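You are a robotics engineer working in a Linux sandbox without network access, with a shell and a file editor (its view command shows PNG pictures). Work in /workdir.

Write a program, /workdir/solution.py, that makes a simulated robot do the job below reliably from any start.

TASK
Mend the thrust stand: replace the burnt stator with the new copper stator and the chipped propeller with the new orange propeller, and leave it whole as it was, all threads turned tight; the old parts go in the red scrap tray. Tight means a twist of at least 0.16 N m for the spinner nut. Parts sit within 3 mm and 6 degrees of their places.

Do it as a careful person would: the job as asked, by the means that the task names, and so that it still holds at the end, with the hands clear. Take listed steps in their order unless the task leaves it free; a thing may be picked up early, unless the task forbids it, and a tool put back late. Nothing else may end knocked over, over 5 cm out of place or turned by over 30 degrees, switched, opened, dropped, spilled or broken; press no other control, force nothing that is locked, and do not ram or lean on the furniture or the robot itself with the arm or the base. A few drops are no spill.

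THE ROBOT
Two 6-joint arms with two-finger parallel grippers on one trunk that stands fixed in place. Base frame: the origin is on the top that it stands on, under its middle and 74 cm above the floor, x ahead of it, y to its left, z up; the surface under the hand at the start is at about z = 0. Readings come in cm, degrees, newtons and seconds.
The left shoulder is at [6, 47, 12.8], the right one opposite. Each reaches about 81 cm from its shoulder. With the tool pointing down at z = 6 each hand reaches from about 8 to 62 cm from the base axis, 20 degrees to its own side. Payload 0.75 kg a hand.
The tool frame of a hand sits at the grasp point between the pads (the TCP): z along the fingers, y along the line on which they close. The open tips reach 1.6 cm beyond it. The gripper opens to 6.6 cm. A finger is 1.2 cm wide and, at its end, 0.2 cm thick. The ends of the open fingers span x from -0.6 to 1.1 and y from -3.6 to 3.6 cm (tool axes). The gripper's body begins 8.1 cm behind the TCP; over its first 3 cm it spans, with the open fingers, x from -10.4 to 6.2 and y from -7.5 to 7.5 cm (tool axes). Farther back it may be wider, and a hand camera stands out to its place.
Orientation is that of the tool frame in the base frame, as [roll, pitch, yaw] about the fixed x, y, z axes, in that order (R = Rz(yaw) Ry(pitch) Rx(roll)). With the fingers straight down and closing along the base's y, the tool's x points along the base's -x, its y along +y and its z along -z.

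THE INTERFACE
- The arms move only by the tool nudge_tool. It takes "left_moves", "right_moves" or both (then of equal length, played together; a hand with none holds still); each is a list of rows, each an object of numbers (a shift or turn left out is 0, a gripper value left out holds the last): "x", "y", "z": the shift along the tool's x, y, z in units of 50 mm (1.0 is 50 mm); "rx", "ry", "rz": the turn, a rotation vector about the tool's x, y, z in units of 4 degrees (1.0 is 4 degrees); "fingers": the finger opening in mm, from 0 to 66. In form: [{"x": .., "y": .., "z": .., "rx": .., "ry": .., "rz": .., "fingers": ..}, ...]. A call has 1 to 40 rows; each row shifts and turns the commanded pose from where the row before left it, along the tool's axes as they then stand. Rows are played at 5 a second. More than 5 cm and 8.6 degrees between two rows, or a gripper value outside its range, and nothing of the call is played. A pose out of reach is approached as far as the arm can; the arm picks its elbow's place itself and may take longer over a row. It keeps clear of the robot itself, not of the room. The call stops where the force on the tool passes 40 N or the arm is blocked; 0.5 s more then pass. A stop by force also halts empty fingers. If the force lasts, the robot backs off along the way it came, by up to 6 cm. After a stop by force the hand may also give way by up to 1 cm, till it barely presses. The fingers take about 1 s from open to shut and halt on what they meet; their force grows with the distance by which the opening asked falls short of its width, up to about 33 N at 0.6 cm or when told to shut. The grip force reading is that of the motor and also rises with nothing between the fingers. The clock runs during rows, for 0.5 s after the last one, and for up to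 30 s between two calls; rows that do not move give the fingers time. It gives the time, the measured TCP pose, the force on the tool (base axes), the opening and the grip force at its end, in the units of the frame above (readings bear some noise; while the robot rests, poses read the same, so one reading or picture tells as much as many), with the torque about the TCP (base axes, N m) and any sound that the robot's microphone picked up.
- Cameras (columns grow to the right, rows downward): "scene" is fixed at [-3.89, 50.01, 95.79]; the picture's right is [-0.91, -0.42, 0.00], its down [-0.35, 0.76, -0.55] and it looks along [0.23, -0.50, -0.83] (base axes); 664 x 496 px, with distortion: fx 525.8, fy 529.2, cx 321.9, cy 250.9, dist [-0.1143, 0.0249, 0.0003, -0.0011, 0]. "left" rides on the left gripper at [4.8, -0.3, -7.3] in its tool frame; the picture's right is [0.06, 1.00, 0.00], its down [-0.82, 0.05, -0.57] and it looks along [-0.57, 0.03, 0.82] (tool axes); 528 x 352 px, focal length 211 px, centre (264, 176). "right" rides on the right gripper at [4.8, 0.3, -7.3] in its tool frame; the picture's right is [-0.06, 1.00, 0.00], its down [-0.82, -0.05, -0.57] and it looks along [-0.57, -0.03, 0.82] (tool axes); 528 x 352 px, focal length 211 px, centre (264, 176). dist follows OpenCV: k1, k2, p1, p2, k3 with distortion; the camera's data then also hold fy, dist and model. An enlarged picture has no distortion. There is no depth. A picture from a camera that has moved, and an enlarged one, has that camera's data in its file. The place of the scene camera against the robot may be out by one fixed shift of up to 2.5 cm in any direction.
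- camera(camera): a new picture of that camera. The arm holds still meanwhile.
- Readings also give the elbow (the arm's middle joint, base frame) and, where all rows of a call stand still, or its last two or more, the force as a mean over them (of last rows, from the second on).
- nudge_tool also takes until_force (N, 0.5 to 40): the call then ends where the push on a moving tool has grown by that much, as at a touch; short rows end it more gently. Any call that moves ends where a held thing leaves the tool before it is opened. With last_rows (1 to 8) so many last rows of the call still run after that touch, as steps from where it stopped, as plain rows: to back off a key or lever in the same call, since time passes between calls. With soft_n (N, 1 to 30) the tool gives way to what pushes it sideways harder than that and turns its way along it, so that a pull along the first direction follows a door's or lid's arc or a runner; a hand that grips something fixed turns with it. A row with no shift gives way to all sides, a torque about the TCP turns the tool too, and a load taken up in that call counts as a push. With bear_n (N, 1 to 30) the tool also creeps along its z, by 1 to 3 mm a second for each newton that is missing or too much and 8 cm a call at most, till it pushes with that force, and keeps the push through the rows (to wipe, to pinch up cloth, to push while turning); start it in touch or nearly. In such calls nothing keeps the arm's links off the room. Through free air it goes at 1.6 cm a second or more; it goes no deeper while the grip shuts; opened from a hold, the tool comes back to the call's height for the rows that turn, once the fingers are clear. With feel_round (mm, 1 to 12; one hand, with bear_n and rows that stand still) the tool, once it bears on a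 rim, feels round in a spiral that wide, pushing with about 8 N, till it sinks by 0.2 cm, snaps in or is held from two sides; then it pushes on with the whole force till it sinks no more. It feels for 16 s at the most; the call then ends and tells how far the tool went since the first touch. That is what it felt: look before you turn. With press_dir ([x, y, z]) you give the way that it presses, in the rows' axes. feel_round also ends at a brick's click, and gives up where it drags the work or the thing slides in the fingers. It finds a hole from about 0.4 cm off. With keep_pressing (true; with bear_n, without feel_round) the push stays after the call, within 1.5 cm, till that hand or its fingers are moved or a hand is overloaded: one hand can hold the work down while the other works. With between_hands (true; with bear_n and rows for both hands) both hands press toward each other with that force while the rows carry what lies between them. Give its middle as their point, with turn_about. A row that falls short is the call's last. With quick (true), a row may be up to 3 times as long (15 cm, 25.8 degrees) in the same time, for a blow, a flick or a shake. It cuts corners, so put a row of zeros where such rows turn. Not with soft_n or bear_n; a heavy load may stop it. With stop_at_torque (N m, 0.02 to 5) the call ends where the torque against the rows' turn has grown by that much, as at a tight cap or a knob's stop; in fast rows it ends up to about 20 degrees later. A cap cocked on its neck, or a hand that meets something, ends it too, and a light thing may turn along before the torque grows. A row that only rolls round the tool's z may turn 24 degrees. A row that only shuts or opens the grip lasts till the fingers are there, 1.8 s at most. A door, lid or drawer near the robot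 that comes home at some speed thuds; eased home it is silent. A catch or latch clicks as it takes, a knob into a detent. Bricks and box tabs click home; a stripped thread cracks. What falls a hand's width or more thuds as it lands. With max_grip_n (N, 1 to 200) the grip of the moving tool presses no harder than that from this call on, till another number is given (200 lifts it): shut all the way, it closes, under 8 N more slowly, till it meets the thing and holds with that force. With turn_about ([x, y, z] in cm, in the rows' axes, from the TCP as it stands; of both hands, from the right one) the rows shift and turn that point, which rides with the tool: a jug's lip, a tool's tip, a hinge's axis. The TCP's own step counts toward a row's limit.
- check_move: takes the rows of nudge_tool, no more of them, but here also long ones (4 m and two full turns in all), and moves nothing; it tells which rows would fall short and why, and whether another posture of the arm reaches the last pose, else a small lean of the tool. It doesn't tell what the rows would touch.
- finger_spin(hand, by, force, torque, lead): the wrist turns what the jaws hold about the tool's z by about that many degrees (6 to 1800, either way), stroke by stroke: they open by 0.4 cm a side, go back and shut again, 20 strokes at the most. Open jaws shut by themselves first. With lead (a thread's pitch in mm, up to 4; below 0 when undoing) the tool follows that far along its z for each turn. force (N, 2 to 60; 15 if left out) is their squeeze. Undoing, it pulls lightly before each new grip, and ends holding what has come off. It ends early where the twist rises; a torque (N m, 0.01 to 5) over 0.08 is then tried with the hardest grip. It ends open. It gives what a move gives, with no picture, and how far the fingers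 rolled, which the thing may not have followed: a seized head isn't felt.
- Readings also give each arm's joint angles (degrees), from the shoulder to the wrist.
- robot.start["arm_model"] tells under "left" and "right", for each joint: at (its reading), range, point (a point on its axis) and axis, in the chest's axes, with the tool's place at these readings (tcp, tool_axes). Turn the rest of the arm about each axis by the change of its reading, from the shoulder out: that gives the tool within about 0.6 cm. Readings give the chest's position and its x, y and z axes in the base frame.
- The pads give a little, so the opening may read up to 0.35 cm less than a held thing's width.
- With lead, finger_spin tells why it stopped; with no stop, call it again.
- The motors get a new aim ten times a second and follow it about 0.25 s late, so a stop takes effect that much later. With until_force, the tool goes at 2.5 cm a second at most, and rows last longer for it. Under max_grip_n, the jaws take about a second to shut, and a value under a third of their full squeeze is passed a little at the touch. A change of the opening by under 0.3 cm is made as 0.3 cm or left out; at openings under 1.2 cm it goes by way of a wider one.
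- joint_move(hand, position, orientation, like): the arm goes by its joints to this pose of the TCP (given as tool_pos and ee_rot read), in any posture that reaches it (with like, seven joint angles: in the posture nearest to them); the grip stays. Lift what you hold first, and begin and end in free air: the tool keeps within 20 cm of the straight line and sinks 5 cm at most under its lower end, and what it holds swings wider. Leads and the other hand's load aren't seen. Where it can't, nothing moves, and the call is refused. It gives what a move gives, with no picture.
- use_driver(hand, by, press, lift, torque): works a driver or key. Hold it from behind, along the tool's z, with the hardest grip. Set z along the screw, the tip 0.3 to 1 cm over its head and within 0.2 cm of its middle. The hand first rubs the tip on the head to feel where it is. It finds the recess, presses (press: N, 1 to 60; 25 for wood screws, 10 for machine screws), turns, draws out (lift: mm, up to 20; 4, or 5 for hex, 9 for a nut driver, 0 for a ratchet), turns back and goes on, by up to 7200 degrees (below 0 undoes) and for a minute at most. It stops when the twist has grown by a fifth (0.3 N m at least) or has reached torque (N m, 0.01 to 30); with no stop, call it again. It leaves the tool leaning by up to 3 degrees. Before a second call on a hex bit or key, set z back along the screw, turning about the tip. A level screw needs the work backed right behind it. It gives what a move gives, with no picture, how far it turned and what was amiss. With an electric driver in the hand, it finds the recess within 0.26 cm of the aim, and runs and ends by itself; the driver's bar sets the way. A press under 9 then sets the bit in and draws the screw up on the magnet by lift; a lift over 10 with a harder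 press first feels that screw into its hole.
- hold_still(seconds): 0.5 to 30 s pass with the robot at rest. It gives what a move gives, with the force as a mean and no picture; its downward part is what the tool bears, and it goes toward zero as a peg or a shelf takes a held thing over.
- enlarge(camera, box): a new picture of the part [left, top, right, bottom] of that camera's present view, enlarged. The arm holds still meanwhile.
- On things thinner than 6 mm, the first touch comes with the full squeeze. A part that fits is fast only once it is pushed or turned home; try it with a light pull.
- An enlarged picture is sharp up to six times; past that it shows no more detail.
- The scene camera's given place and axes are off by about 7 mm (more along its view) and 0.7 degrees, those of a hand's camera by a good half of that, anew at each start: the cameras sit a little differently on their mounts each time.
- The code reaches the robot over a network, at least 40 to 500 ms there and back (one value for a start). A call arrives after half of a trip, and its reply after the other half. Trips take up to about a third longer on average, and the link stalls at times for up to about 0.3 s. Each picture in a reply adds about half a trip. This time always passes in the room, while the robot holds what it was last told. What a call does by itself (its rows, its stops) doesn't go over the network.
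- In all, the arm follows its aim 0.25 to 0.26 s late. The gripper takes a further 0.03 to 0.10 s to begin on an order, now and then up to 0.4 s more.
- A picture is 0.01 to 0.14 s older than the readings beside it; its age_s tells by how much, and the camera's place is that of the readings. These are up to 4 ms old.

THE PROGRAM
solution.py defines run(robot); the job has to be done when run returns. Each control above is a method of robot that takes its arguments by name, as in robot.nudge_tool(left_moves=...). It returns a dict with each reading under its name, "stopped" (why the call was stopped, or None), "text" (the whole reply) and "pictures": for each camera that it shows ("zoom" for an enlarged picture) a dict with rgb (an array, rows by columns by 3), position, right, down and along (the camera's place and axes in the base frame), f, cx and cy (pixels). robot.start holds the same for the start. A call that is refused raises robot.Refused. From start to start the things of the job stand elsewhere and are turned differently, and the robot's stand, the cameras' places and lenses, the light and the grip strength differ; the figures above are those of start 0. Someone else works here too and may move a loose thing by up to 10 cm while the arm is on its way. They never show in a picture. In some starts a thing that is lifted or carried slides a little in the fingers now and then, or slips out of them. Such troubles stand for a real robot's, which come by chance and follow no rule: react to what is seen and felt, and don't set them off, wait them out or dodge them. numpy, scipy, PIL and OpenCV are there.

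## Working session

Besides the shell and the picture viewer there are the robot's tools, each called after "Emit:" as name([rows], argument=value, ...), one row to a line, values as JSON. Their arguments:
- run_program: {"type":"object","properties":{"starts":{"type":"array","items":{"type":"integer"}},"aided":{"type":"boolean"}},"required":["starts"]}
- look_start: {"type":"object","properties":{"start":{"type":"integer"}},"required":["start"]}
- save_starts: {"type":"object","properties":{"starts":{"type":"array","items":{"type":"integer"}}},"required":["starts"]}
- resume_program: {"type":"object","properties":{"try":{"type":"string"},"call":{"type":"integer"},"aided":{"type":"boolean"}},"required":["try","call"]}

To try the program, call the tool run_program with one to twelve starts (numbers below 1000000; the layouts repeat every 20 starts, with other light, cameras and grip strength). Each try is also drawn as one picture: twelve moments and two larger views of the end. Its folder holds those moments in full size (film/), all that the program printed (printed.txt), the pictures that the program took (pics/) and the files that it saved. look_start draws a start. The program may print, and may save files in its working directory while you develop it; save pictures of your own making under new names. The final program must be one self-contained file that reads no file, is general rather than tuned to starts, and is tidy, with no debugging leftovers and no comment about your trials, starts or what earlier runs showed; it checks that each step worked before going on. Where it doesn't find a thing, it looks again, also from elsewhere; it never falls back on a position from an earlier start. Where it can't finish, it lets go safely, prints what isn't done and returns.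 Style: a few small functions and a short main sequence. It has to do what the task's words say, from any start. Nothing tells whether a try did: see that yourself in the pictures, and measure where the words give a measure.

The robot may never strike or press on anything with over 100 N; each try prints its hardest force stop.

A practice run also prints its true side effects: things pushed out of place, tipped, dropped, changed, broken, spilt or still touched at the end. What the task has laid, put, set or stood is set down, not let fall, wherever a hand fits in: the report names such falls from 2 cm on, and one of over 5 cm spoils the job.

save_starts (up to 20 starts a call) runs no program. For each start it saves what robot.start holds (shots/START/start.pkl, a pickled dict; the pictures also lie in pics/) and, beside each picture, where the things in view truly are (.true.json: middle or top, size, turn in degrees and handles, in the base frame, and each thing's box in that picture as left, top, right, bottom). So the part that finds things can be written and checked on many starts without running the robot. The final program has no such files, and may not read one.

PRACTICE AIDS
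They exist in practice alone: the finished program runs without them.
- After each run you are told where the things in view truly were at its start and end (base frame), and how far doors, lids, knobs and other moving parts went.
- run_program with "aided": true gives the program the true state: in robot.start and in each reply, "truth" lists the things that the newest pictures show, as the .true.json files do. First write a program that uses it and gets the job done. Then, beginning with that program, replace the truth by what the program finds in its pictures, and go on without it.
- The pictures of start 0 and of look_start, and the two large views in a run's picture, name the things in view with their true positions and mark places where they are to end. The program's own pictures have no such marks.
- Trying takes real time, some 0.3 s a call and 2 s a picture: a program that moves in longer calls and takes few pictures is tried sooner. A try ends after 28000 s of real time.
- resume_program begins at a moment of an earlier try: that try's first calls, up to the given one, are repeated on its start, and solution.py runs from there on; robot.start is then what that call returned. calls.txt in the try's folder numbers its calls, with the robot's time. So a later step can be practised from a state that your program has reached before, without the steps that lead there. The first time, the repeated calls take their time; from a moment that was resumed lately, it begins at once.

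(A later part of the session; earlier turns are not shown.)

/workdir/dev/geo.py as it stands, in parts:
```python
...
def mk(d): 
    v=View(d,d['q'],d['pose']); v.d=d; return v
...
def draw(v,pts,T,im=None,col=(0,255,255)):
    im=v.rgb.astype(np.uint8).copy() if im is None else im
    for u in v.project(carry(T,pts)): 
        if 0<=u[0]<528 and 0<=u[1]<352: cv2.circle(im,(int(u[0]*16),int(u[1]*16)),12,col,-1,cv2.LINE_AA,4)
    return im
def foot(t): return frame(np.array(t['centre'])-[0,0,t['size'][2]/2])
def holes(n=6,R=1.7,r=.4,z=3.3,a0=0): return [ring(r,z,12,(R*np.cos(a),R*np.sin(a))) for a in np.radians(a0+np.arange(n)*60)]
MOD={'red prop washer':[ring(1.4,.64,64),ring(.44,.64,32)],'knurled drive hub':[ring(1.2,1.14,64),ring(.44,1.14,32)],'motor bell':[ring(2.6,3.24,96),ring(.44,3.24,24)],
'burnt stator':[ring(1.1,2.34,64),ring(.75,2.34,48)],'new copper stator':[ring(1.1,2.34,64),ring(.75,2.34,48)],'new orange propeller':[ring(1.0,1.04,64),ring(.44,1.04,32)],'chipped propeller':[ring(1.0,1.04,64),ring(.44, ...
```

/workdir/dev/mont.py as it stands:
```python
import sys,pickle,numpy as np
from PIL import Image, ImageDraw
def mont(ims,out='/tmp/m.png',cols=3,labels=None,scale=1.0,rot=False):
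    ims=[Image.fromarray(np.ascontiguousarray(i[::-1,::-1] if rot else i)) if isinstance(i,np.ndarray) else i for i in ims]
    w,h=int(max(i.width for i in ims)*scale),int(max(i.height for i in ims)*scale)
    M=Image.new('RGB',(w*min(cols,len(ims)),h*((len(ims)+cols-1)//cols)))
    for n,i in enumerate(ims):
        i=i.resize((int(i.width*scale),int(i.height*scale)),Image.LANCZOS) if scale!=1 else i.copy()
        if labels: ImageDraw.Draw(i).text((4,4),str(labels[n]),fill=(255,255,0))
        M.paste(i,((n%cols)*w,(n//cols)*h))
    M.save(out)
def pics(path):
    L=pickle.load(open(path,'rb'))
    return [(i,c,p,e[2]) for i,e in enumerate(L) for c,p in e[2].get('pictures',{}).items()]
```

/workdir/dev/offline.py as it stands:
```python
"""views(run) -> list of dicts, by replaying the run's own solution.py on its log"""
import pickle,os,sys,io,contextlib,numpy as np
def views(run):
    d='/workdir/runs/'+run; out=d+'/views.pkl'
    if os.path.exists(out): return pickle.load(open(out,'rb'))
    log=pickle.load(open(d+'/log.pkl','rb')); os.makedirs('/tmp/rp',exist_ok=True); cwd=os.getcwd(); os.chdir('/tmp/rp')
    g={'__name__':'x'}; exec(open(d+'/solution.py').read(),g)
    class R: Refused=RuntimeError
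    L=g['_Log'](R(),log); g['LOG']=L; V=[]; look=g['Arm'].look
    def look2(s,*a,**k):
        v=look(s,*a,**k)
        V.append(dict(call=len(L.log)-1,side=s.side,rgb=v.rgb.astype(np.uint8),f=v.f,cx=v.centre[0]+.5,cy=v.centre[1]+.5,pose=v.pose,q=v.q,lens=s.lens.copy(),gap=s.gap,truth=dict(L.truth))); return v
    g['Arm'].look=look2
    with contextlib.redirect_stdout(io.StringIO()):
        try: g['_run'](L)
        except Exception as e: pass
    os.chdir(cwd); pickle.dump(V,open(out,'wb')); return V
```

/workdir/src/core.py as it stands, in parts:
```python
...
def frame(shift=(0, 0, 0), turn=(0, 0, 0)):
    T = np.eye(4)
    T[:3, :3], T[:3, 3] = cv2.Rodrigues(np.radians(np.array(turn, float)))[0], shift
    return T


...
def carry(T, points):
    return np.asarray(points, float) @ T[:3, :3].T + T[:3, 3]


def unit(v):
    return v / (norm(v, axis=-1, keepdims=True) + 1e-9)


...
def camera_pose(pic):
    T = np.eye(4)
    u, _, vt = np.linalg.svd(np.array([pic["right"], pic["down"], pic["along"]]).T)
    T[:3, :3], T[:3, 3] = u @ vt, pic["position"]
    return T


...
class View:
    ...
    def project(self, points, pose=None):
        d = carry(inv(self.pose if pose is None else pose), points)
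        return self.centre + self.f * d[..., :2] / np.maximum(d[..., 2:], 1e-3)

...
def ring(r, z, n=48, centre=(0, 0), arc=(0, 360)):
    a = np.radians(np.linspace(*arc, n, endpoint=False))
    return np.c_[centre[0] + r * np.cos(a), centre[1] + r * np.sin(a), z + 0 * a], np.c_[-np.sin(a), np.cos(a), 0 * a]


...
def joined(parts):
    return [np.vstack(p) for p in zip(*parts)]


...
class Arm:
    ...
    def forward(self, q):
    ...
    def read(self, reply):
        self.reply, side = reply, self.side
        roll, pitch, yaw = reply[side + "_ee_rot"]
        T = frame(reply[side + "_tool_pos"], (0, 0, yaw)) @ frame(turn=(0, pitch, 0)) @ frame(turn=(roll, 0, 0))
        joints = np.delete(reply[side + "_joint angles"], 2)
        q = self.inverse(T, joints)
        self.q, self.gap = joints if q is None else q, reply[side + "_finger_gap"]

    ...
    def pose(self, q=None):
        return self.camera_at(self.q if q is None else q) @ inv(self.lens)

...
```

View /tmp/m.png

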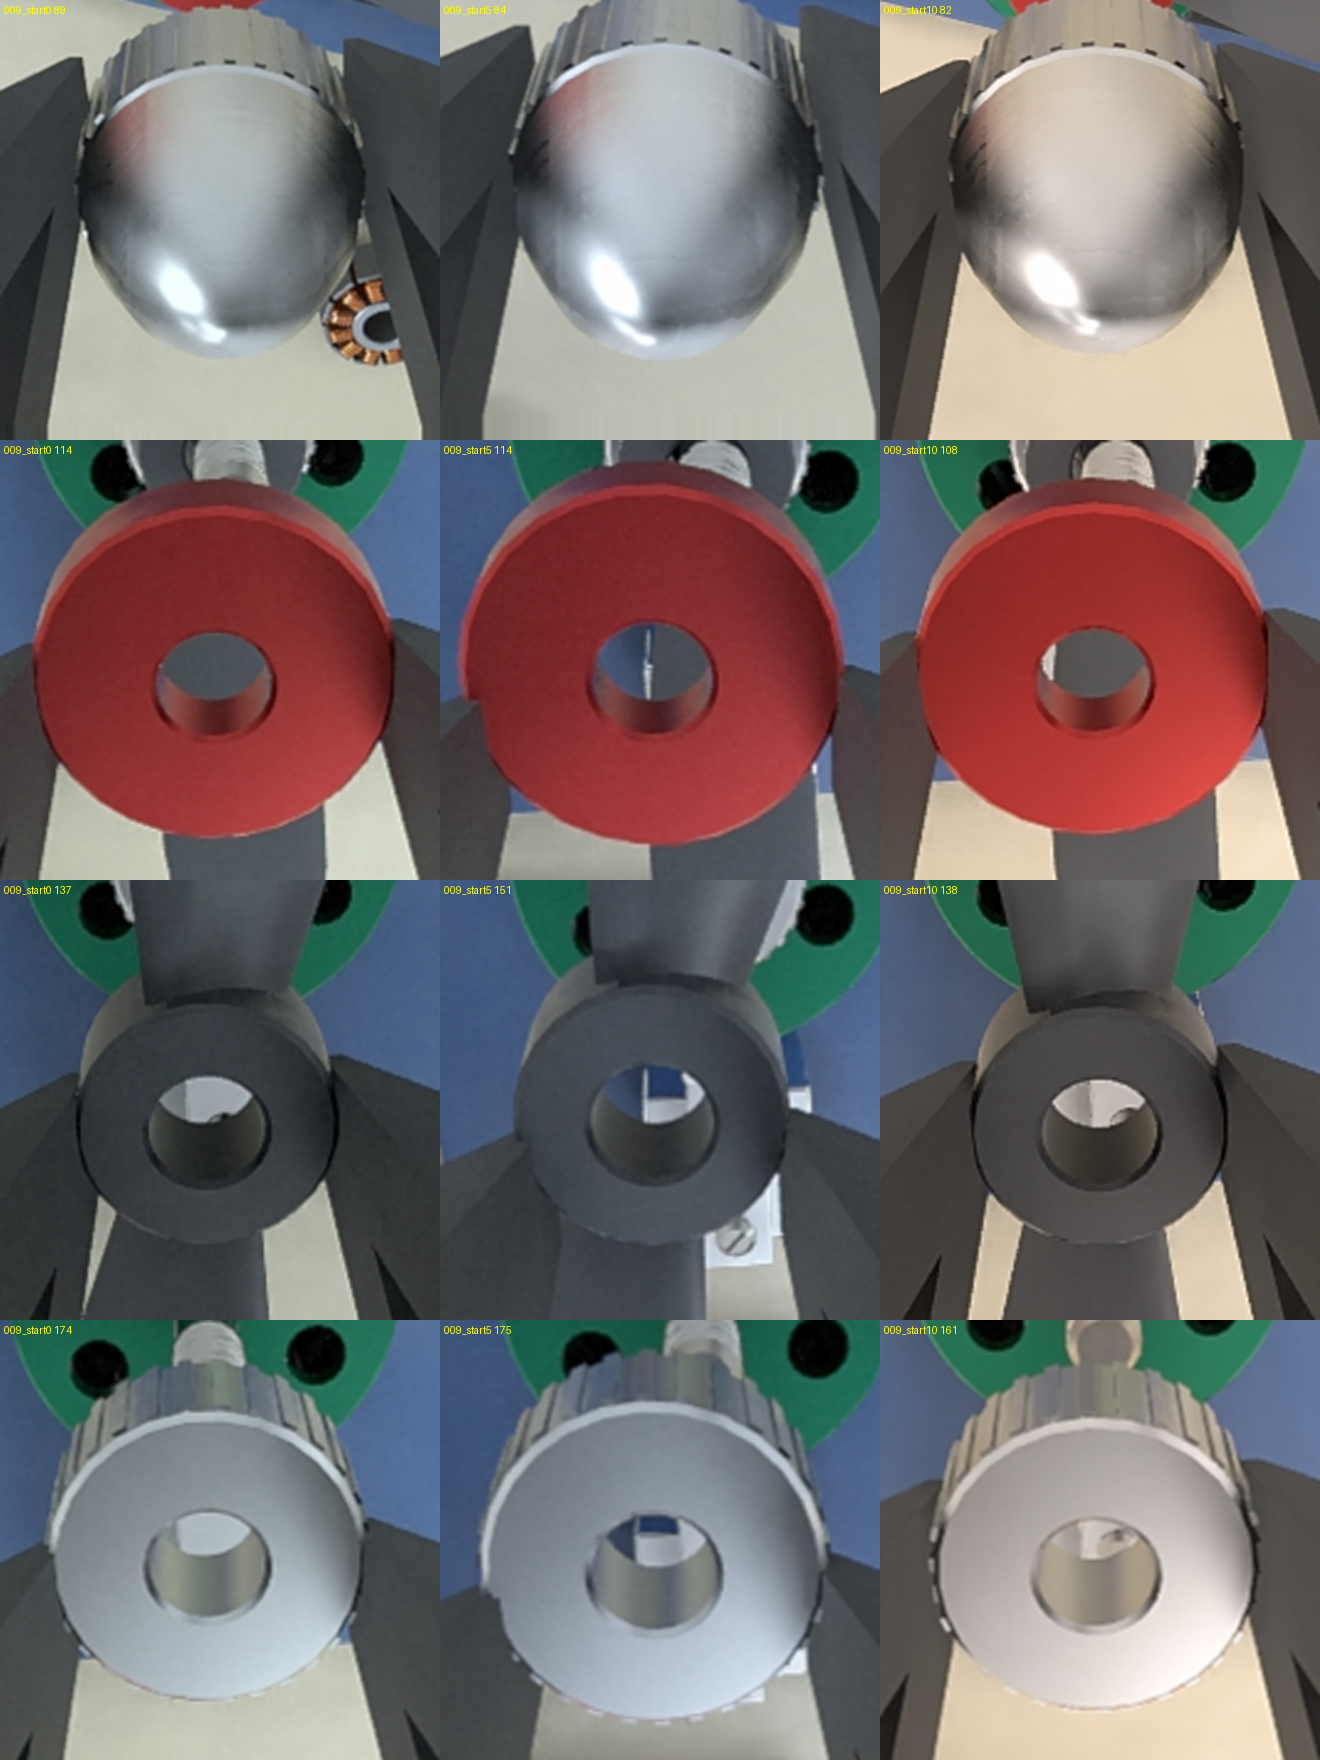

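```bash
cd /workdir && cat > dev/fit.py <<'E'
exec(open('/workdir/dev/geo.py').read())
from scipy.optimize import minimize
ALL,NEAR,FAR=(-180,180),(-70,70),(110,250)
def outline(shape,eye):
    rims,dome=shape[:2]
    toward=np.degrees(np.arctan2(eye[1],eye[0]))
    parts=[ring(r,z,int((arc[1]-arc[0])/360*(24+30*r)),arc=np.add(arc,toward)) for r,z,arc in rims]
    if dome is not None:
        r,z=np.array(dome).T; zz=np.linspace(z[0],z[-1],400); from scipy.interpolate import PchipInterpolator as I
        s=np.linspace(0,len(r)-1,200); r,z=I(np.arange(len(r)),r)(s),I(np.arange(len(z)),z)(s)
        dr,dz=np.gradient(r),np.gradient(z)
        c=(dz*r-dr*(z-eye[2]))/(dz*norm(eye[:2])+1e-9); k=abs(c)<1
        if k.sum()>3:
            a=np.arccos(c[k]); aa=np.linspace(max(a.min(),1.5),a.max(),24); o=np.argsort(a); rr,zz=np.interp(aa,a[o],r[k][o]),np.interp(aa,a[o],z[k][o])
            for sg in (1,-1):
                P=np.c_[rr*np.cos(sg*aa+np.radians(toward)),rr*np.sin(sg*aa+np.radians(toward)),zz]; parts.append((P,np.gradient(P,axis=0)))
    return joined(parts)
def field(v,sigma):
    im=cv2.GaussianBlur(v.rgb,(0,0),sigma); gx,gy=(cv2.Sobel(im,cv2.CV_32F,i,1-i)*sigma/8 for i in (1,0))
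    a,b,c=(gx*gx).sum(-1),(gy*gy).sum(-1),(gx*gy).sum(-1)
    return np.dstack([a-b,2*c])/(a+b+2*cv2.GaussianBlur(a+b,(0,0),2*sigma+2)+6)[...,None]*1.6
def score(v,F,pts,tan,T,G=np.zeros((1,3))):
    P=carry(T,pts); uv=v.project(P+G[:,None]).astype(np.float32); t=unit(v.project(carry(T,pts+0.01*unit(tan)))-v.project(P))
    w=np.c_[t[:,1]**2-t[:,0]**2,-2*t[:,0]*t[:,1]]
    return (cv2.remap(F,uv[...,0],uv[...,1],cv2.INTER_LINEAR)*w).sum(-1).mean(1)
def locate(v,shape,T,span=0.8,depth=0.9,tilt=0):
    px=v.f/carry(inv(v.pose),T[:3,3])[2]
    for step in (0.08,0.025):
        pts,tan=outline(shape,carry(inv(T),v.pose[:3,3])); ray=unit(carry(T,pts.mean(0))-v.pose[:3,3]); F=field(v,max(0.7,0.45*step*px))
        a=np.arange(-span,span+1e-6,step); c=np.arange(-depth,depth+1e-6,3*step); B=np.array([T[:3,0],T[:3,1],ray])
        G=np.stack(np.meshgrid(a,a,c),-1).reshape(-1,3)@B
        T=frame(G[score(v,F,pts,tan,T,G).argmax()])@T; span,depth=0.15,min(depth,0.45)
    top=frame((0,0,shape[0][0][1]))
    mv=lambda x: frame(x[:3]*[.02,.02,.06]@B)@T@top@frame(turn=(x[3]*tilt,x[4]*tilt,0))@inv(top)
    r=minimize(lambda x:-score(v,F,pts,tan,mv(x))[0]+0.002*(x[3:]**2).sum(),np.zeros(5),method='Nelder-Mead',options=dict(initial_simplex=np.vstack([np.zeros(5),np.eye(5)]),xatol=0.05,fatol=1e-4))
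    return mv(r.x),-r.fun
def disc(r,h,hole,c=0.06,bottom=True):
    return [(r,h-c,ALL),(r-c,h,NEAR),(hole,h-c,ALL),(hole+c,h,FAR)]+[(r,c,NEAR)]*bottom,None
SH={'red prop washer':disc(1.392,.7,.44),'knurled drive hub':disc(1.145,1.2,.44),'motor bell':disc(2.585,3.3,.44,bottom=False),'burnt stator':disc(1.093,2.4,.745,bottom=False),'chipped propeller':disc(.994,1.1,.44)}
SH['new copper stator']=SH['burnt stator']; SH['new orange propeller']=SH['chipped propeller']
def good(run): return [mk(d) for d in pickle.load(open('/tmp/good_%s.pkl'%run,'rb'))]
RUNS=('009_start0','009_start5','009_start10')
def visible(v,n):
    d=v.d
    if v.f<300 or n not in d['truth'] or d['call']<20: return None
    T0=foot(d['truth'][n]); uv=v.project(np.array(d['truth'][n]['centre']))
    if not(130<uv[0]<400 and 90<uv[1]<262) or carry(inv(v.pose),T0[:3,3])[2]<3: return None
    if [k for k,t in d['truth'].items() if k!=n and norm(np.subtract(t['centre'][:2],T0[:2,3]))<1 and 0<t['centre'][2]-d['truth'][n]['centre'][2]<3.2]: return None
    return T0
E
cat > /tmp/g.py <<'E'
exec(open('/workdir/dev/fit.py').read())
import time
for n,sh in SH.items():
    for run in RUNS:
        out=[]
        for v in good(run):
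            T0=visible(v,n)
            if T0 is None: continue
            T,s=locate(v,sh,T0,tilt=1); top=[0,0,sh[0][0][1]]; d=carry(T,top)-carry(T0,top); ray=unit(carry(T0,top)-v.pose[:3,3]); D=norm(carry(T0,top)-v.pose[:3,3])
            out.append('%d:%.0f %+.1f%% l%.2f t%.0f s%.2f'%(v.d['call'],D,100*(d@ray)/D,norm(d-ray*(d@ray)),np.degrees(np.arccos(T[2,2])),s))
        print(n[-9:],' | '.join(out))
E
time python3 /tmp/g.py
```

```text
op washer 87:12 +1.0% l0.05 t1 s0.34 | 90:16 +0.5% l0.04 t0 s0.52 | 109:14 +0.1% l0.02 t0 s0.55 | 111:10 +0.9% l0.01 t0 s0.54 | 114:10 +1.2% l0.08 t0 s0.75 | 118:10 -0.3% l0.05 t0 s0.76 | 120:10 +0.7% l0.01 t1 s0.75 | 123:15 +0.4% l0.03 t0 s0.72 | 126:28 +0.5% l0.06 t2 s0.68
op washer 82:13 -0.9% l0.02 t1 s0.39 | 84:16 -1.0% l0.04 t1 s0.52 | 85:16 -0.3% l0.05 t0 s0.52 | 104:13 -0.3% l0.03 t0 s0.57 | 111:9 +0.2% l0.02 t0 s0.55 | 114:10 +0.7% l0.06 t0 s0.71 | 122:10 +1.0% l0.01 t1 s0.74 | 124:9 +1.2% l0.03 t0 s0.71 | 127:14 +0.3% l0.04 t0 s0.71 | 130:28 +0.6% l0.05 t3 s0.70
op washer 80:13 -1.3% l0.02 t1 s0.31 | 82:16 -1.3% l0.02 t1 s0.45 | 83:16 -0.2% l0.05 t0 s0.46 | 101:14 -0.4% l0.04 t0 s0.57 | 105:10 -0.5% l0.04 t0 s0.56 | 108:10 -0.0% l0.06 t0 s0.72 | 116:10 +0.0% l0.05 t0 s0.76 | 118:10 +0.2% l0.03 t0 s0.72 | 121:15 -0.2% l0.03 t0 s0.72 | 124:29 +0.6% l0.05 t3 s0.71
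drive hub 161:16 -5.1% l0.02 t1 s0.42 | 171:10 -4.2% l0.04 t0 s0.41 | 174:10 -2.3% l0.12 t1 s0.60 | 183:10 -1.2% l0.08 t0 s0.53 | 185:10 -1.0% l0.07 t0 s0.57 | 188:14 -1.3% l0.04 t1 s0.56 | 191:28 +1.1% l0.03 t1 s0.54
drive hub 168:15 -5.3% l0.03 t1 s0.45 | 172:9 -6.0% l0.04 t0 s0.38 | 175:9 -3.3% l0.02 t1 s0.58 | 178:9 -1.8% l0.04 t0 s0.53 | 180:9 -1.7% l0.06 t1 s0.58 | 183:13 -2.4% l0.01 t1 s0.57 | 186:28 -2.5% l0.02 t1 s0.53
drive hub 155:16 -4.7% l0.03 t1 s0.42 | 158:10 -5.1% l0.04 t1 s0.41 | 161:10 -3.1% l0.04 t0 s0.63 | 169:10 -2.0% l0.10 t1 s0.56 | 171:10 -1.6% l0.04 t0 s0.58 | 174:14 -3.0% l0.03 t1 s0.56 | 177:28 -2.6% l0.02 t1 s0.50
otor bell 196:17 +0.3% l0.02 t0 s0.63 | 206:9 +1.1% l0.03 t1 s0.61 | 209:9 +0.0% l0.07 t1 s0.73 | 220:9 +1.1% l0.08 t0 s0.74 | 222:9 +2.3% l0.04 t1 s0.74 | 225:14 +1.3% l0.10 t1 s0.77 | 228:27 +0.5% l0.07 t0 s0.71
otor bell 195:16 +0.4% l0.03 t1 s0.61 | 199:8 +0.7% l0.04 t0 s0.62 | 202:8 -0.2% l0.08 t0 s0.73 | 206:8 +0.9% l0.03 t0 s0.74 | 208:8 +1.3% l0.04 t1 s0.74 | 211:13 +0.5% l0.01 t0 s0.67 | 214:27 +0.0% l0.03 t0 s0.69
otor bell 182:17 -0.1% l0.03 t1 s0.60 | 186:9 +0.0% l0.02 t0 s0.61 | 189:9 +0.0% l0.05 t0 s0.74 | 193:9 -0.3% l0.05 t1 s0.72 | 195:9 +0.1% l0.04 t1 s0.73 | 198:14 -0.1% l0.02 t0 s0.78 | 201:27 -0.1% l0.01 t0 s0.72
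nt stator 235:18 -0.2% l0.02 t0 s0.54 | 245:9 +0.1% l0.01 t0 s0.53 | 248:9 +0.9% l0.11 t0 s0.66 | 252:9 +3.2% l0.02 t0 s0.70 | 254:9 +4.1% l0.04 t1 s0.74 | 257:14 +1.8% l0.02 t0 s0.66 | 260:28 +0.9% l0.04 t0 s0.72
nt stator 219:17 -0.5% l0.04 t1 s0.52 | 222:9 +0.5% l0.01 t0 s0.50 | 225:8 +0.9% l0.07 t1 s0.72 | 230:8 +1.0% l0.02 t1 s0.67 | 232:8 +0.9% l0.05 t1 s0.72 | 235:13 -0.1% l0.05 t1 s0.64 | 238:27 -0.2% l0.06 t0 s0.69
nt stator 210:18 -0.3% l0.03 t1 s0.50 | 214:9 -0.7% l0.02 t0 s0.51 | 217:9 +0.0% l0.04 t1 s0.67 | 221:9 +1.7% l0.04 t1 s0.70 | 223:9 +2.5% l0.06 t1 s0.74 | 226:14 +0.4% l0.01 t0 s0.65 | 229:28 +0.2% l0.04 t0 s0.70
propeller 131:15 +7.1% l0.11 t1 s0.27 | 134:10 +1.0% l0.01 t0 s0.31 | 137:10 +0.6% l0.11 t0 s0.56 | 145:10 +0.1% l0.14 t0 s0.60 | 147:10 -0.3% l0.10 t0 s0.55 | 150:15 -0.3% l0.09 t0 s0.63 | 153:27 -0.0% l0.02 t2 s0.63
propeller 138:14 +8.0% l0.11 t3 s0.27 | 148:9 +0.5% l0.04 t0 s0.32 | 151:9 +0.5% l0.06 t0 s0.54 | 155:10 -0.2% l0.08 t0 s0.61 | 157:9 +0.4% l0.08 t0 s0.56 | 160:13 -0.1% l0.02 t1 s0.60 | 163:28 +0.2% l0.03 t3 s0.63
propeller 131:15 +7.8% l0.13 t2 s0.29 | 135:10 -0.2% l0.02 t1 s0.32 | 138:10 +0.0% l0.03 t0 s0.60 | 143:10 -1.3% l0.11 t2 s0.53 | 145:10 -1.5% l0.11 t3 s0.52 | 148:13 -3.7% l0.23 t2 s0.39 | 151:28 +1.2% l0.08 t3 s0.53
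er stator 271:27 +0.5% l0.14 t0 s0.66 | 274:13 +0.3% l0.05 t0 s0.71
er stator 249:27 +0.3% l0.10 t0 s0.70 | 252:14 +0.3% l0.05 t0 s0.73
er stator 240:27 +0.0% l0.06 t0 s0.68
propeller 278:28 +0.9% l0.06 t1 s0.65 | 281:15 +1.2% l0.06 t0 s0.68
propeller 256:28 +0.9% l0.04 t1 s0.65 | 259:14 +0.9% l0.01 t1 s0.67
propeller 247:29 +0.9% l0.04 t1 s0.65 | 250:15 +1.0% l0.08 t1 s0.68
real	0m20.708s
user	0m19.182s
sys	0m2.342s
```

```bash
cd /workdir && sed -i "s/disc(1.145,1.2,.44)/disc(1.193,1.2,.44)/" dev/fit.py && cat > /tmp/h.py <<'E'
exec(open('/workdir/dev/fit.py').read())
def nut(p): return [(p[0],p[1],(-80,80)),(p[2],p[3],(-80,80)),(p[4],0.05,NEAR)],[(p[2],p[3]),(p[5],2.1),(p[6],2.6),(p[7],3.0),(p[8],3.3),(0,3.4)]
p=np.array([1.39,1.5,1.33,1.56,1.42,1.25,1.05,0.72,0.33])
VV=[(v,visible(v,'spinner nut')) for r in RUNS for v in good(r)]; VV=[(v,T) for v,T in VV if T is not None]
print([(v.d['call'],round(T[2,3],1)) for v,T in VV])
VV=[(v,T) for v,T in VV if T[2,3]>16 or T[2,3]<3 or v.d['call']<40][:]
ims=[]
for v,T in VV[:9]:
    ims.append(draw(v,outline(nut(p),carry(inv(T),v.pose[:3,3]))[0],T,col=(255,0,255)))
mont(ims,labels=[v.d['call'] for v,T in VV[:9]])
E
python3 /tmp/h.py
```

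```text
[(31, np.float64(13.3)), (38, np.float64(13.4)), (49, np.float64(13.5)), (56, np.float64(13.6)), (63, np.float64(13.7)), (70, np.float64(13.8)), (78, np.float64(13.9)), (89, np.float64(18.7)), (94, np.float64(2.0)), (96, np.float64(0.0)), (99, np.float64(0.0)), (102, np.float64(0.0)), (29, np.float64(13.3)), (36, np.float64(13.4)), (43, np.float64(13.5)), (51, np.float64(13.6)), (58, np.float64(13.7)), (65, np.float64(13.8)), (73, np.float64(13.9)), (84, np.float64(19.0)), (91, np.float64(2.2)), (93, np.float64(0.0)), (96, np.float64(0.0)), (99, np.float64(0.0)), (24, np.float64(13.3)), (30, np.float64(13.4)), (39, np.float64(13.5)), (46, np.float64(13.6)), (53, np.float64(13.7)), (60, np.float64(13.8)), (70, np.float64(13.9)), (82, np.float64(19.1)), (88, np.float64(2.2)), (90, np.float64(0.1)), (93, np.float64(0.0)), (96, np.float64(0.0))]
```

View /tmp/m.png

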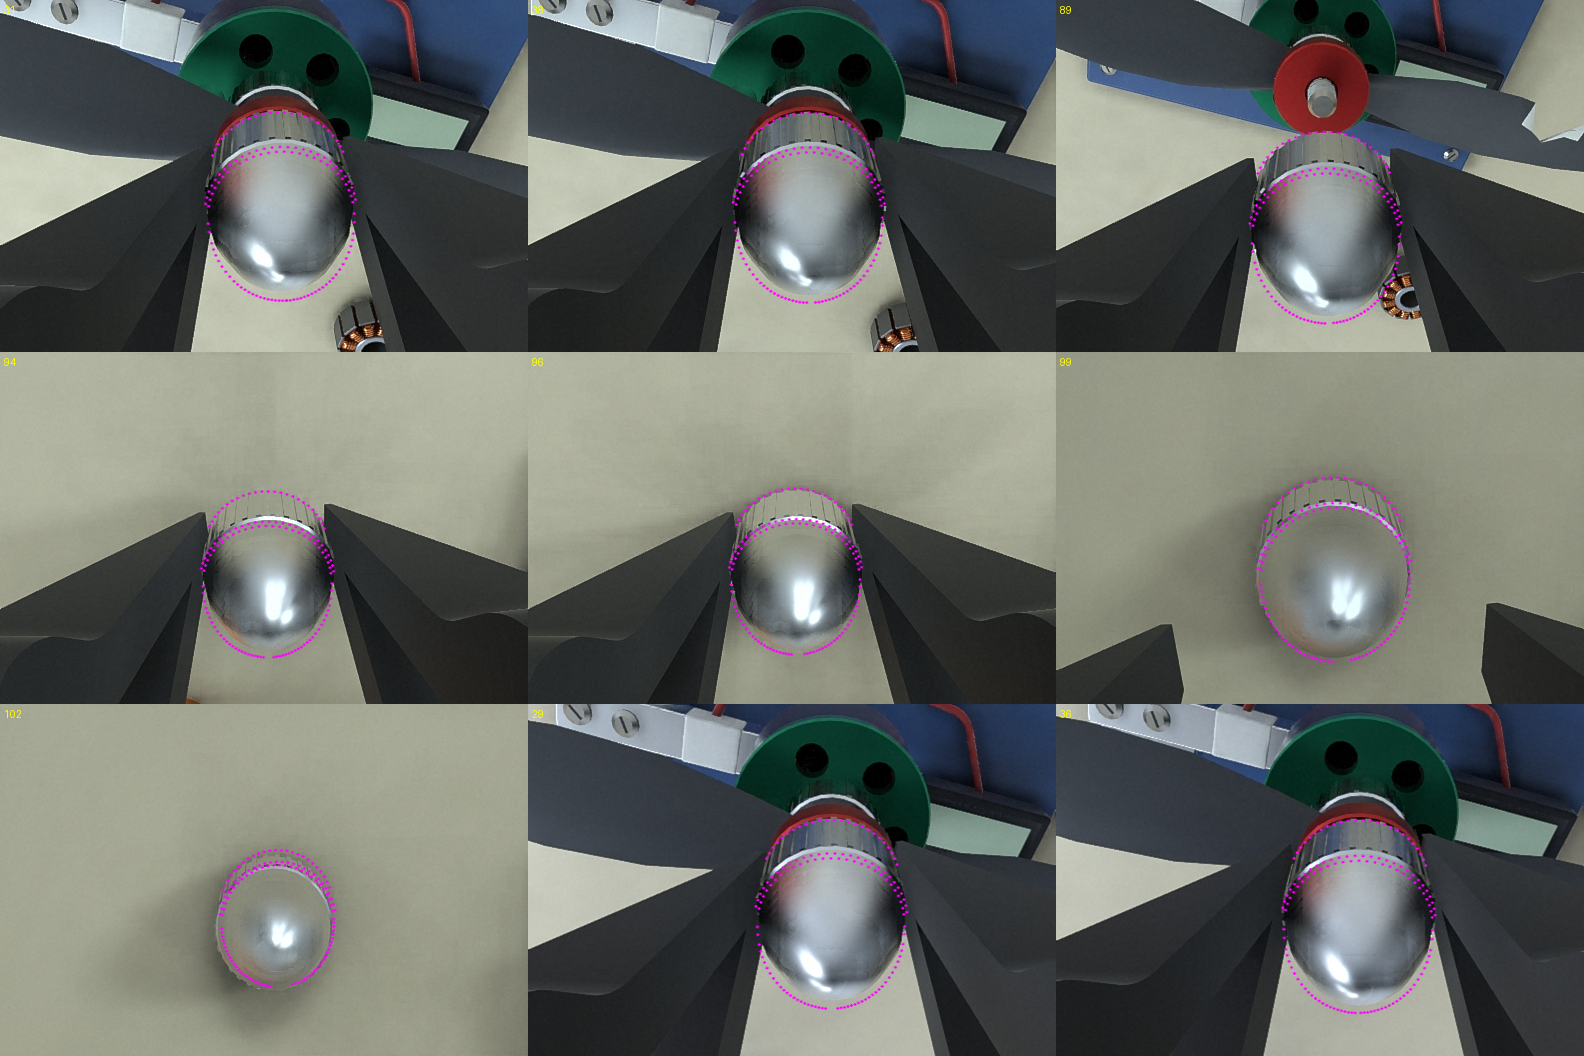

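```bash
cd /workdir && cat > /tmp/h.py <<'E'
exec(open('/workdir/dev/fit.py').read())
def nut(p):
    t=np.sin(np.linspace(0,np.pi/2,14))
    return [(p[0],p[1],(-80,80)),(p[2],p[3],(-80,80)),(p[4],0.05,NEAR)],list(zip(p[2]*(1-t**p[5]+1e-9)**p[6],p[3]+t*(3.4-p[3])))
p=np.array([1.39,1.33,1.33,1.39,1.42,2.0,0.62])
VV=[(v,visible(v,'spinner nut')) for r in RUNS for v in good(r)]; VV=[(v,T) for v,T in VV if T is not None]
VV=[(v,T) for v,T in VV if T[2,3]>16 or T[2,3]<3 or v.d['call']<45]
F=[field(v,1.0) for v,T in VV]
for it in range(4):
    Ts=[locate(v,nut(p),T,0.24,0.1 if it<3 else 0.5)[0] for v,T in VV]
    def cost(p): return -np.mean([score(v,f,*outline(nut(p),carry(inv(T),v.pose[:3,3])),T)[0] for (v,_),T,f in zip(VV,Ts,F)])
    if it<3:
        r=minimize(cost,p,method='Nelder-Mead',options=dict(initial_simplex=p+np.vstack([np.zeros(7),np.diag([.02,.04,.02,.04,.02,.2,.04])]),maxfev=250)); p=r.x; print(p,r.fun)
ims=[]
for (v,T0),T in zip(VV,Ts):
    top=[0,0,1.3]; d=carry(T,top)-carry(T0,top); ray=unit(carry(T0,top)-v.pose[:3,3]); D=norm(carry(T0,top)-v.pose[:3,3])
    print('%d:%.0f %+.1f%% l%.2f s%.2f'%(v.d['call'],D,100*(d@ray)/D,norm(d-ray*(d@ray)),locate(v,nut(p),T0)[1]),end=' | ')
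    ims.append(draw(v,outline(nut(p),carry(inv(T),v.pose[:3,3]))[0],T,col=(255,0,255)))
# stand
print()
for nm,f,p0 in (('tip',lambda p:([(p[0],p[1],ALL),(p[2],p[3],ALL)],None),[.29,14.6,.4,14.45]),('tube',lambda p:([(p[0],p[1],NEAR),(p[2],p[3],NEAR)],None),[.55,9.6,.7,9.4]),('disc',lambda p:([(p[0],p[1],ALL),(p[0],p[2],NEAR)],None),[2.4,6.6,6.0])):
    W=[v for r in RUNS for v in good(r)[-14:-8]]; T=frame((30,-8,0)); Fs=[field(v,2.0) for v in W]
    best=None
    for dz in np.arange(-.6,.61,.1):
      for dr in (0.9,1,1.1):
        q=np.array(p0); q=np.where(q>5,q+dz,q*dr); c=-np.mean([score(v,ff,*outline(f(q),v.pose[:3,3]-T[:3,3]),T)[0] for v,ff in zip(W,Fs)])
        if best is None or c<best[0]: best=c,q
    r=minimize(lambda q:-np.mean([score(v,ff,*outline(f(q),v.pose[:3,3]-T[:3,3]),T)[0] for v,ff in zip(W,Fs)]),best[1],method='Nelder-Mead',options=dict(initial_simplex=best[1]+np.vstack([np.zeros(len(p0)),0.04*np.eye(len(p0))])))
    print(nm,r.x,r.fun); globals()[nm]=f(r.x)
im2=[draw(v,outline((tip[0]+tube[0]+disc[0],None),v.pose[:3,3]-T[:3,3])[0],T,col=(255,0,255)) for v in W[:6]]
mont(ims[1:7]+im2)
E
time python3 /tmp/h.py
```

```text
[1.398 1.38  1.335 1.391 1.4   1.924 0.605] -0.4849155517389477
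[1.404 1.402 1.338 1.398 1.398 1.879 0.604] -0.5167736556689301
[1.408 1.42  1.339 1.4   1.394 1.826 0.594] -0.4992510962301514
31:10 +2.1% l0.10 s0.59 | 38:10 +2.0% l0.07 s0.60 | 89:10 +1.9% l0.07 s0.52 | 94:10 +1.9% l0.08 s0.44 | 96:10 +2.2% l0.03 s0.49 | 99:14 +1.3% l0.03 s0.62 | 102:28 +0.2% l0.15 s0.56 | 29:9 +1.5% l0.09 s0.58 | 36:9 +1.9% l0.08 s0.57 | 43:10 +1.2% l0.08 s0.57 | 84:9 +1.1% l0.16 s0.54 | 91:9 +1.5% l0.00 s0.55 | 93:9 +0.4% l0.05 s0.60 | 96:14 +0.7% l0.01 s0.65 | 99:28 +0.4% l0.05 s0.56 | 24:10 -0.9% l0.13 s0.55 | 30:10 +1.4% l0.10 s0.58 | 39:10 +1.1% l0.12 s0.63 | 82:10 +0.7% l0.15 s0.59 | 88:10 +0.3% l0.10 s0.48 | 90:10 +0.8% l0.16 s0.54 | 93:14 +0.4% l0.04 s0.52 | 96:28 -0.4% l0.13 s0.55 | 
tip [ 0.29  14.325  0.398 14.134] -0.32015599250839244
tube [0.532 9.514 0.734 9.452] -0.4382290772939601
disc [2.393 6.535 6.026] -0.4646327545247028
real	0m30.991s
user	0m29.510s
sys	0m1.791s
```

View /tmp/m.png

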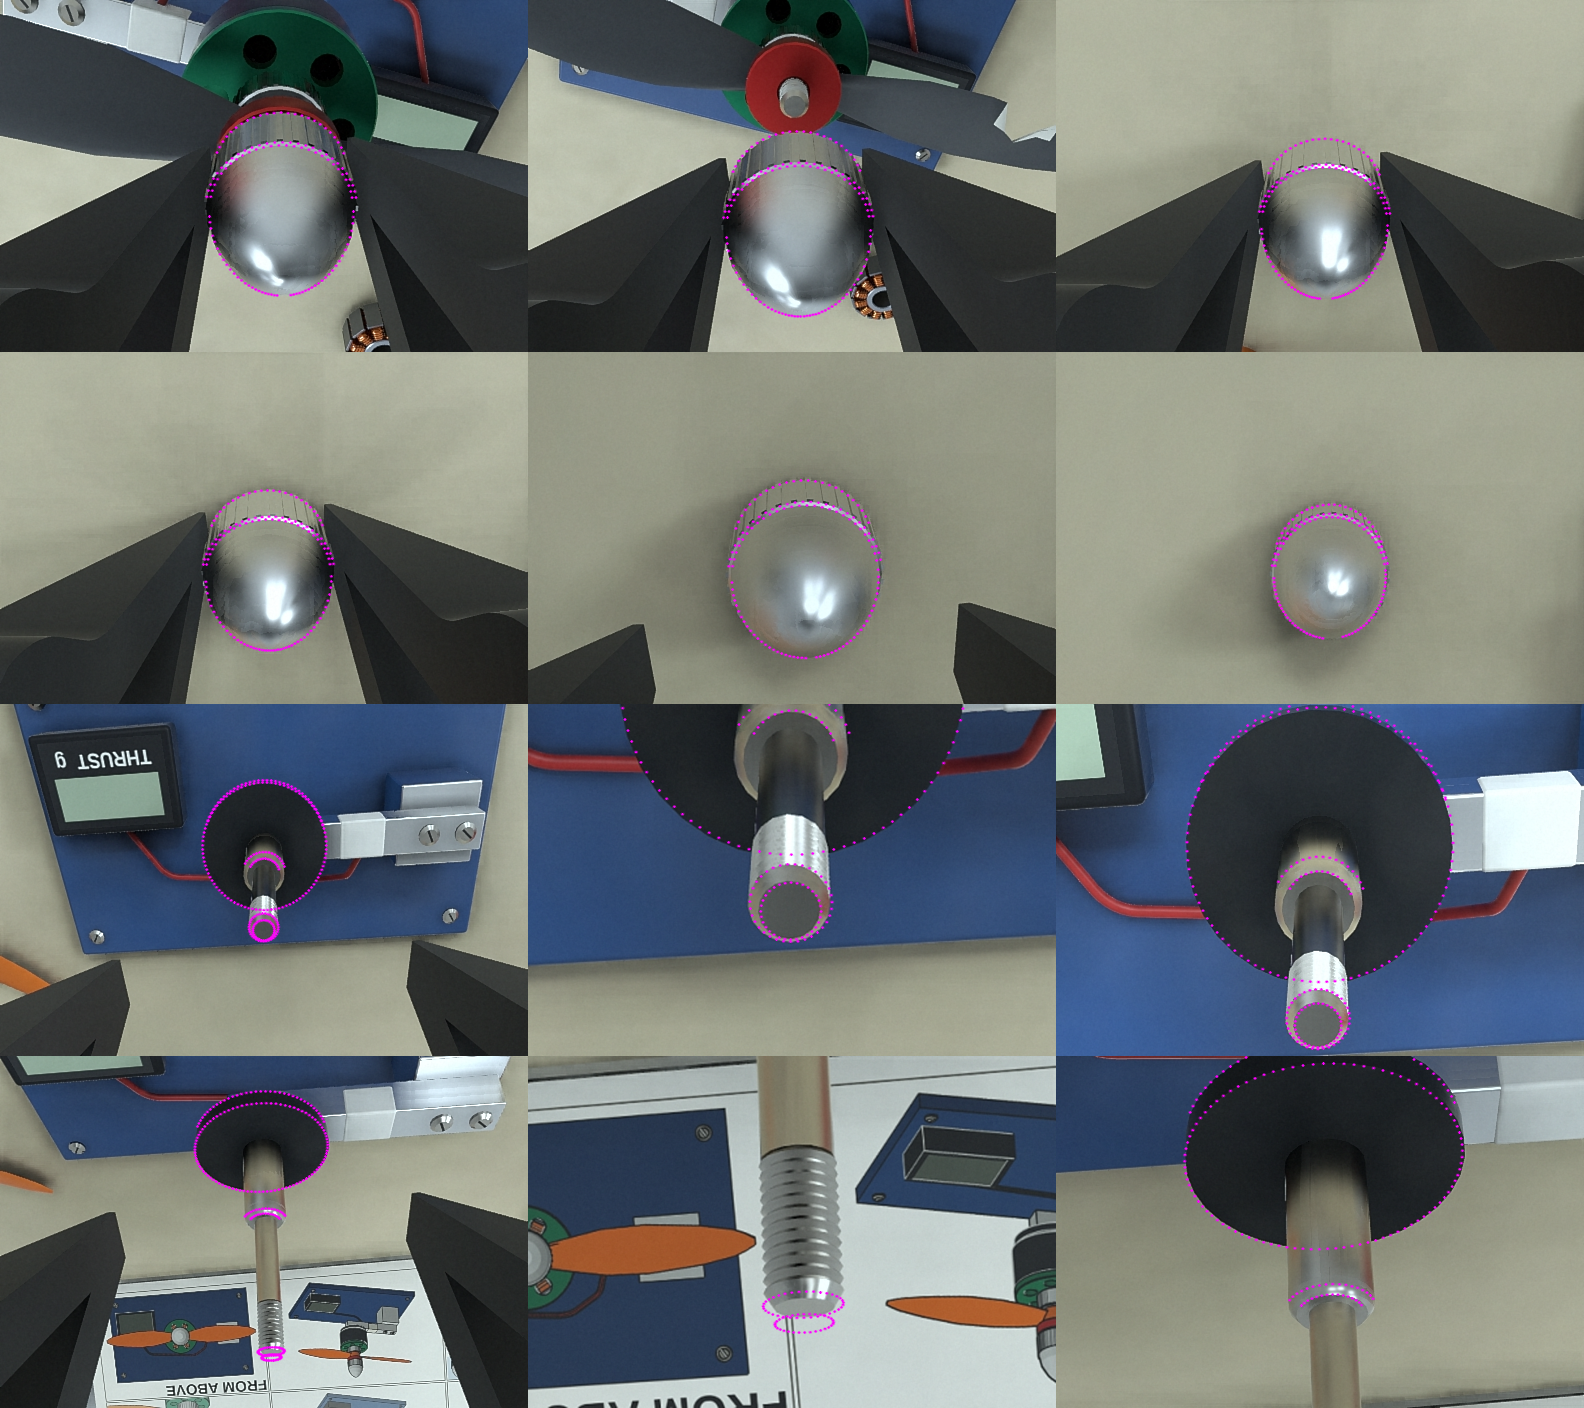

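```bash
cd /workdir
cat > /tmp/i.py <<'E'
exec(open('/workdir/dev/fit.py').read())
import json
from PIL import Image
d=json.load(open('/workdir/start0/pics/000_scene.json')); print(d)
st=pickle.load(open('/workdir/shots/0/start.pkl','rb')); p=st['pictures']['scene']; C=camera_pose(p)
K=np.array([[p['f'],0,p['cx']],[0,p['fy'],p['cy']],[0,0,1]])
for uv in ((406,293),(500,215),(612,130),(650,75)):
    x=cv2.undistortPoints(np.array([[uv]],float),K,np.array(p['dist']))[0,0]; r=C[:3,:3]@np.r_[x,1]; print(uv,C[:3,3]-r*C[1,3]/r[1], -C[1,3]/r[1]/p['f'])
class R: start=st
for side in ('left','right'):
    A=Arm(R,side); print(side,A.zero,A.points.round(2),A.axes.round(2))
for el in (2,10,15,20,25,30,40):
    q=A.zero.copy(); q[2]=el; T,_=A.forward(q); print(el,norm(carry(T,[0,0,-20])-A.points[1]))
ims=[pickle.load(open('/workdir/shots/%d/start.pkl'%s,'rb'))['pictures']['scene']['rgb'] for s in range(20)]
mont(ims,cols=5,scale=0.55,labels=list(range(20)))
E
python3 /tmp/i.py
```

```text
{'position': [-3.89, 50.01, 95.79], 'right': [-0.9069, -0.4214, 0.0], 'down': [-0.3515, 0.7563, -0.5517], 'along': [0.2325, -0.5004, -0.834], 'f': 525.8, 'cx': 321.9, 'cy': 250.9, 'fy': 529.2, 'dist': [-0.1143, 0.0249, 0.0003, -0.0011, 0], 'model': 'radial', 'age_s': 0.095}
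(406, 293) [1.899 0.    9.29 ] 0.18735517723824985
(500, 215) [-7.842  0.    38.706] 0.1363892483244984
(612, 130) [-15.063   0.     57.768] 0.10296041326322705
(650, 75) [-15.587   0.     65.26 ] 0.09084516417425742
left [ 60.37  22.64  40.91   0.01 117.14  60.25] [[ 6.   47.    8.  ]
 [ 6.   47.   12.8 ]
 [14.42 32.19 38.2 ]
 [23.28 16.62 47.11]
 [27.7   8.84 51.56]
 [27.64  8.95 41.09]] [[ 0.    0.   -1.  ]
 [ 0.87  0.49  0.  ]
 [ 0.87  0.49  0.  ]
 [-0.44  0.78 -0.45]
 [ 0.87  0.49 -0.  ]
 [ 0.01 -0.01  1.  ]]
right [ 49.7    6.78  64.4   -0.04 109.48  49.73] [[  6.   -47.     8.  ]
 [  6.   -47.    12.8 ]
 [ 12.12 -39.79  41.89]
 [ 24.36 -25.35  48.34]
 [ 30.48 -18.13  51.57]
 [ 30.41 -18.23  41.1 ]] [[ 0.    0.    1.  ]
 [-0.76  0.65  0.  ]
 [-0.76  0.65  0.  ]
 [ 0.61  0.72  0.32]
 [-0.76  0.65 -0.  ]
 [-0.01 -0.01 -1.  ]]
2 60.396203917376006
10 60.59127586419795
15 60.563306613634154
20 60.42006234189874
25 60.161815798805975
30 59.78905871055097
40 58.70306867341738
```

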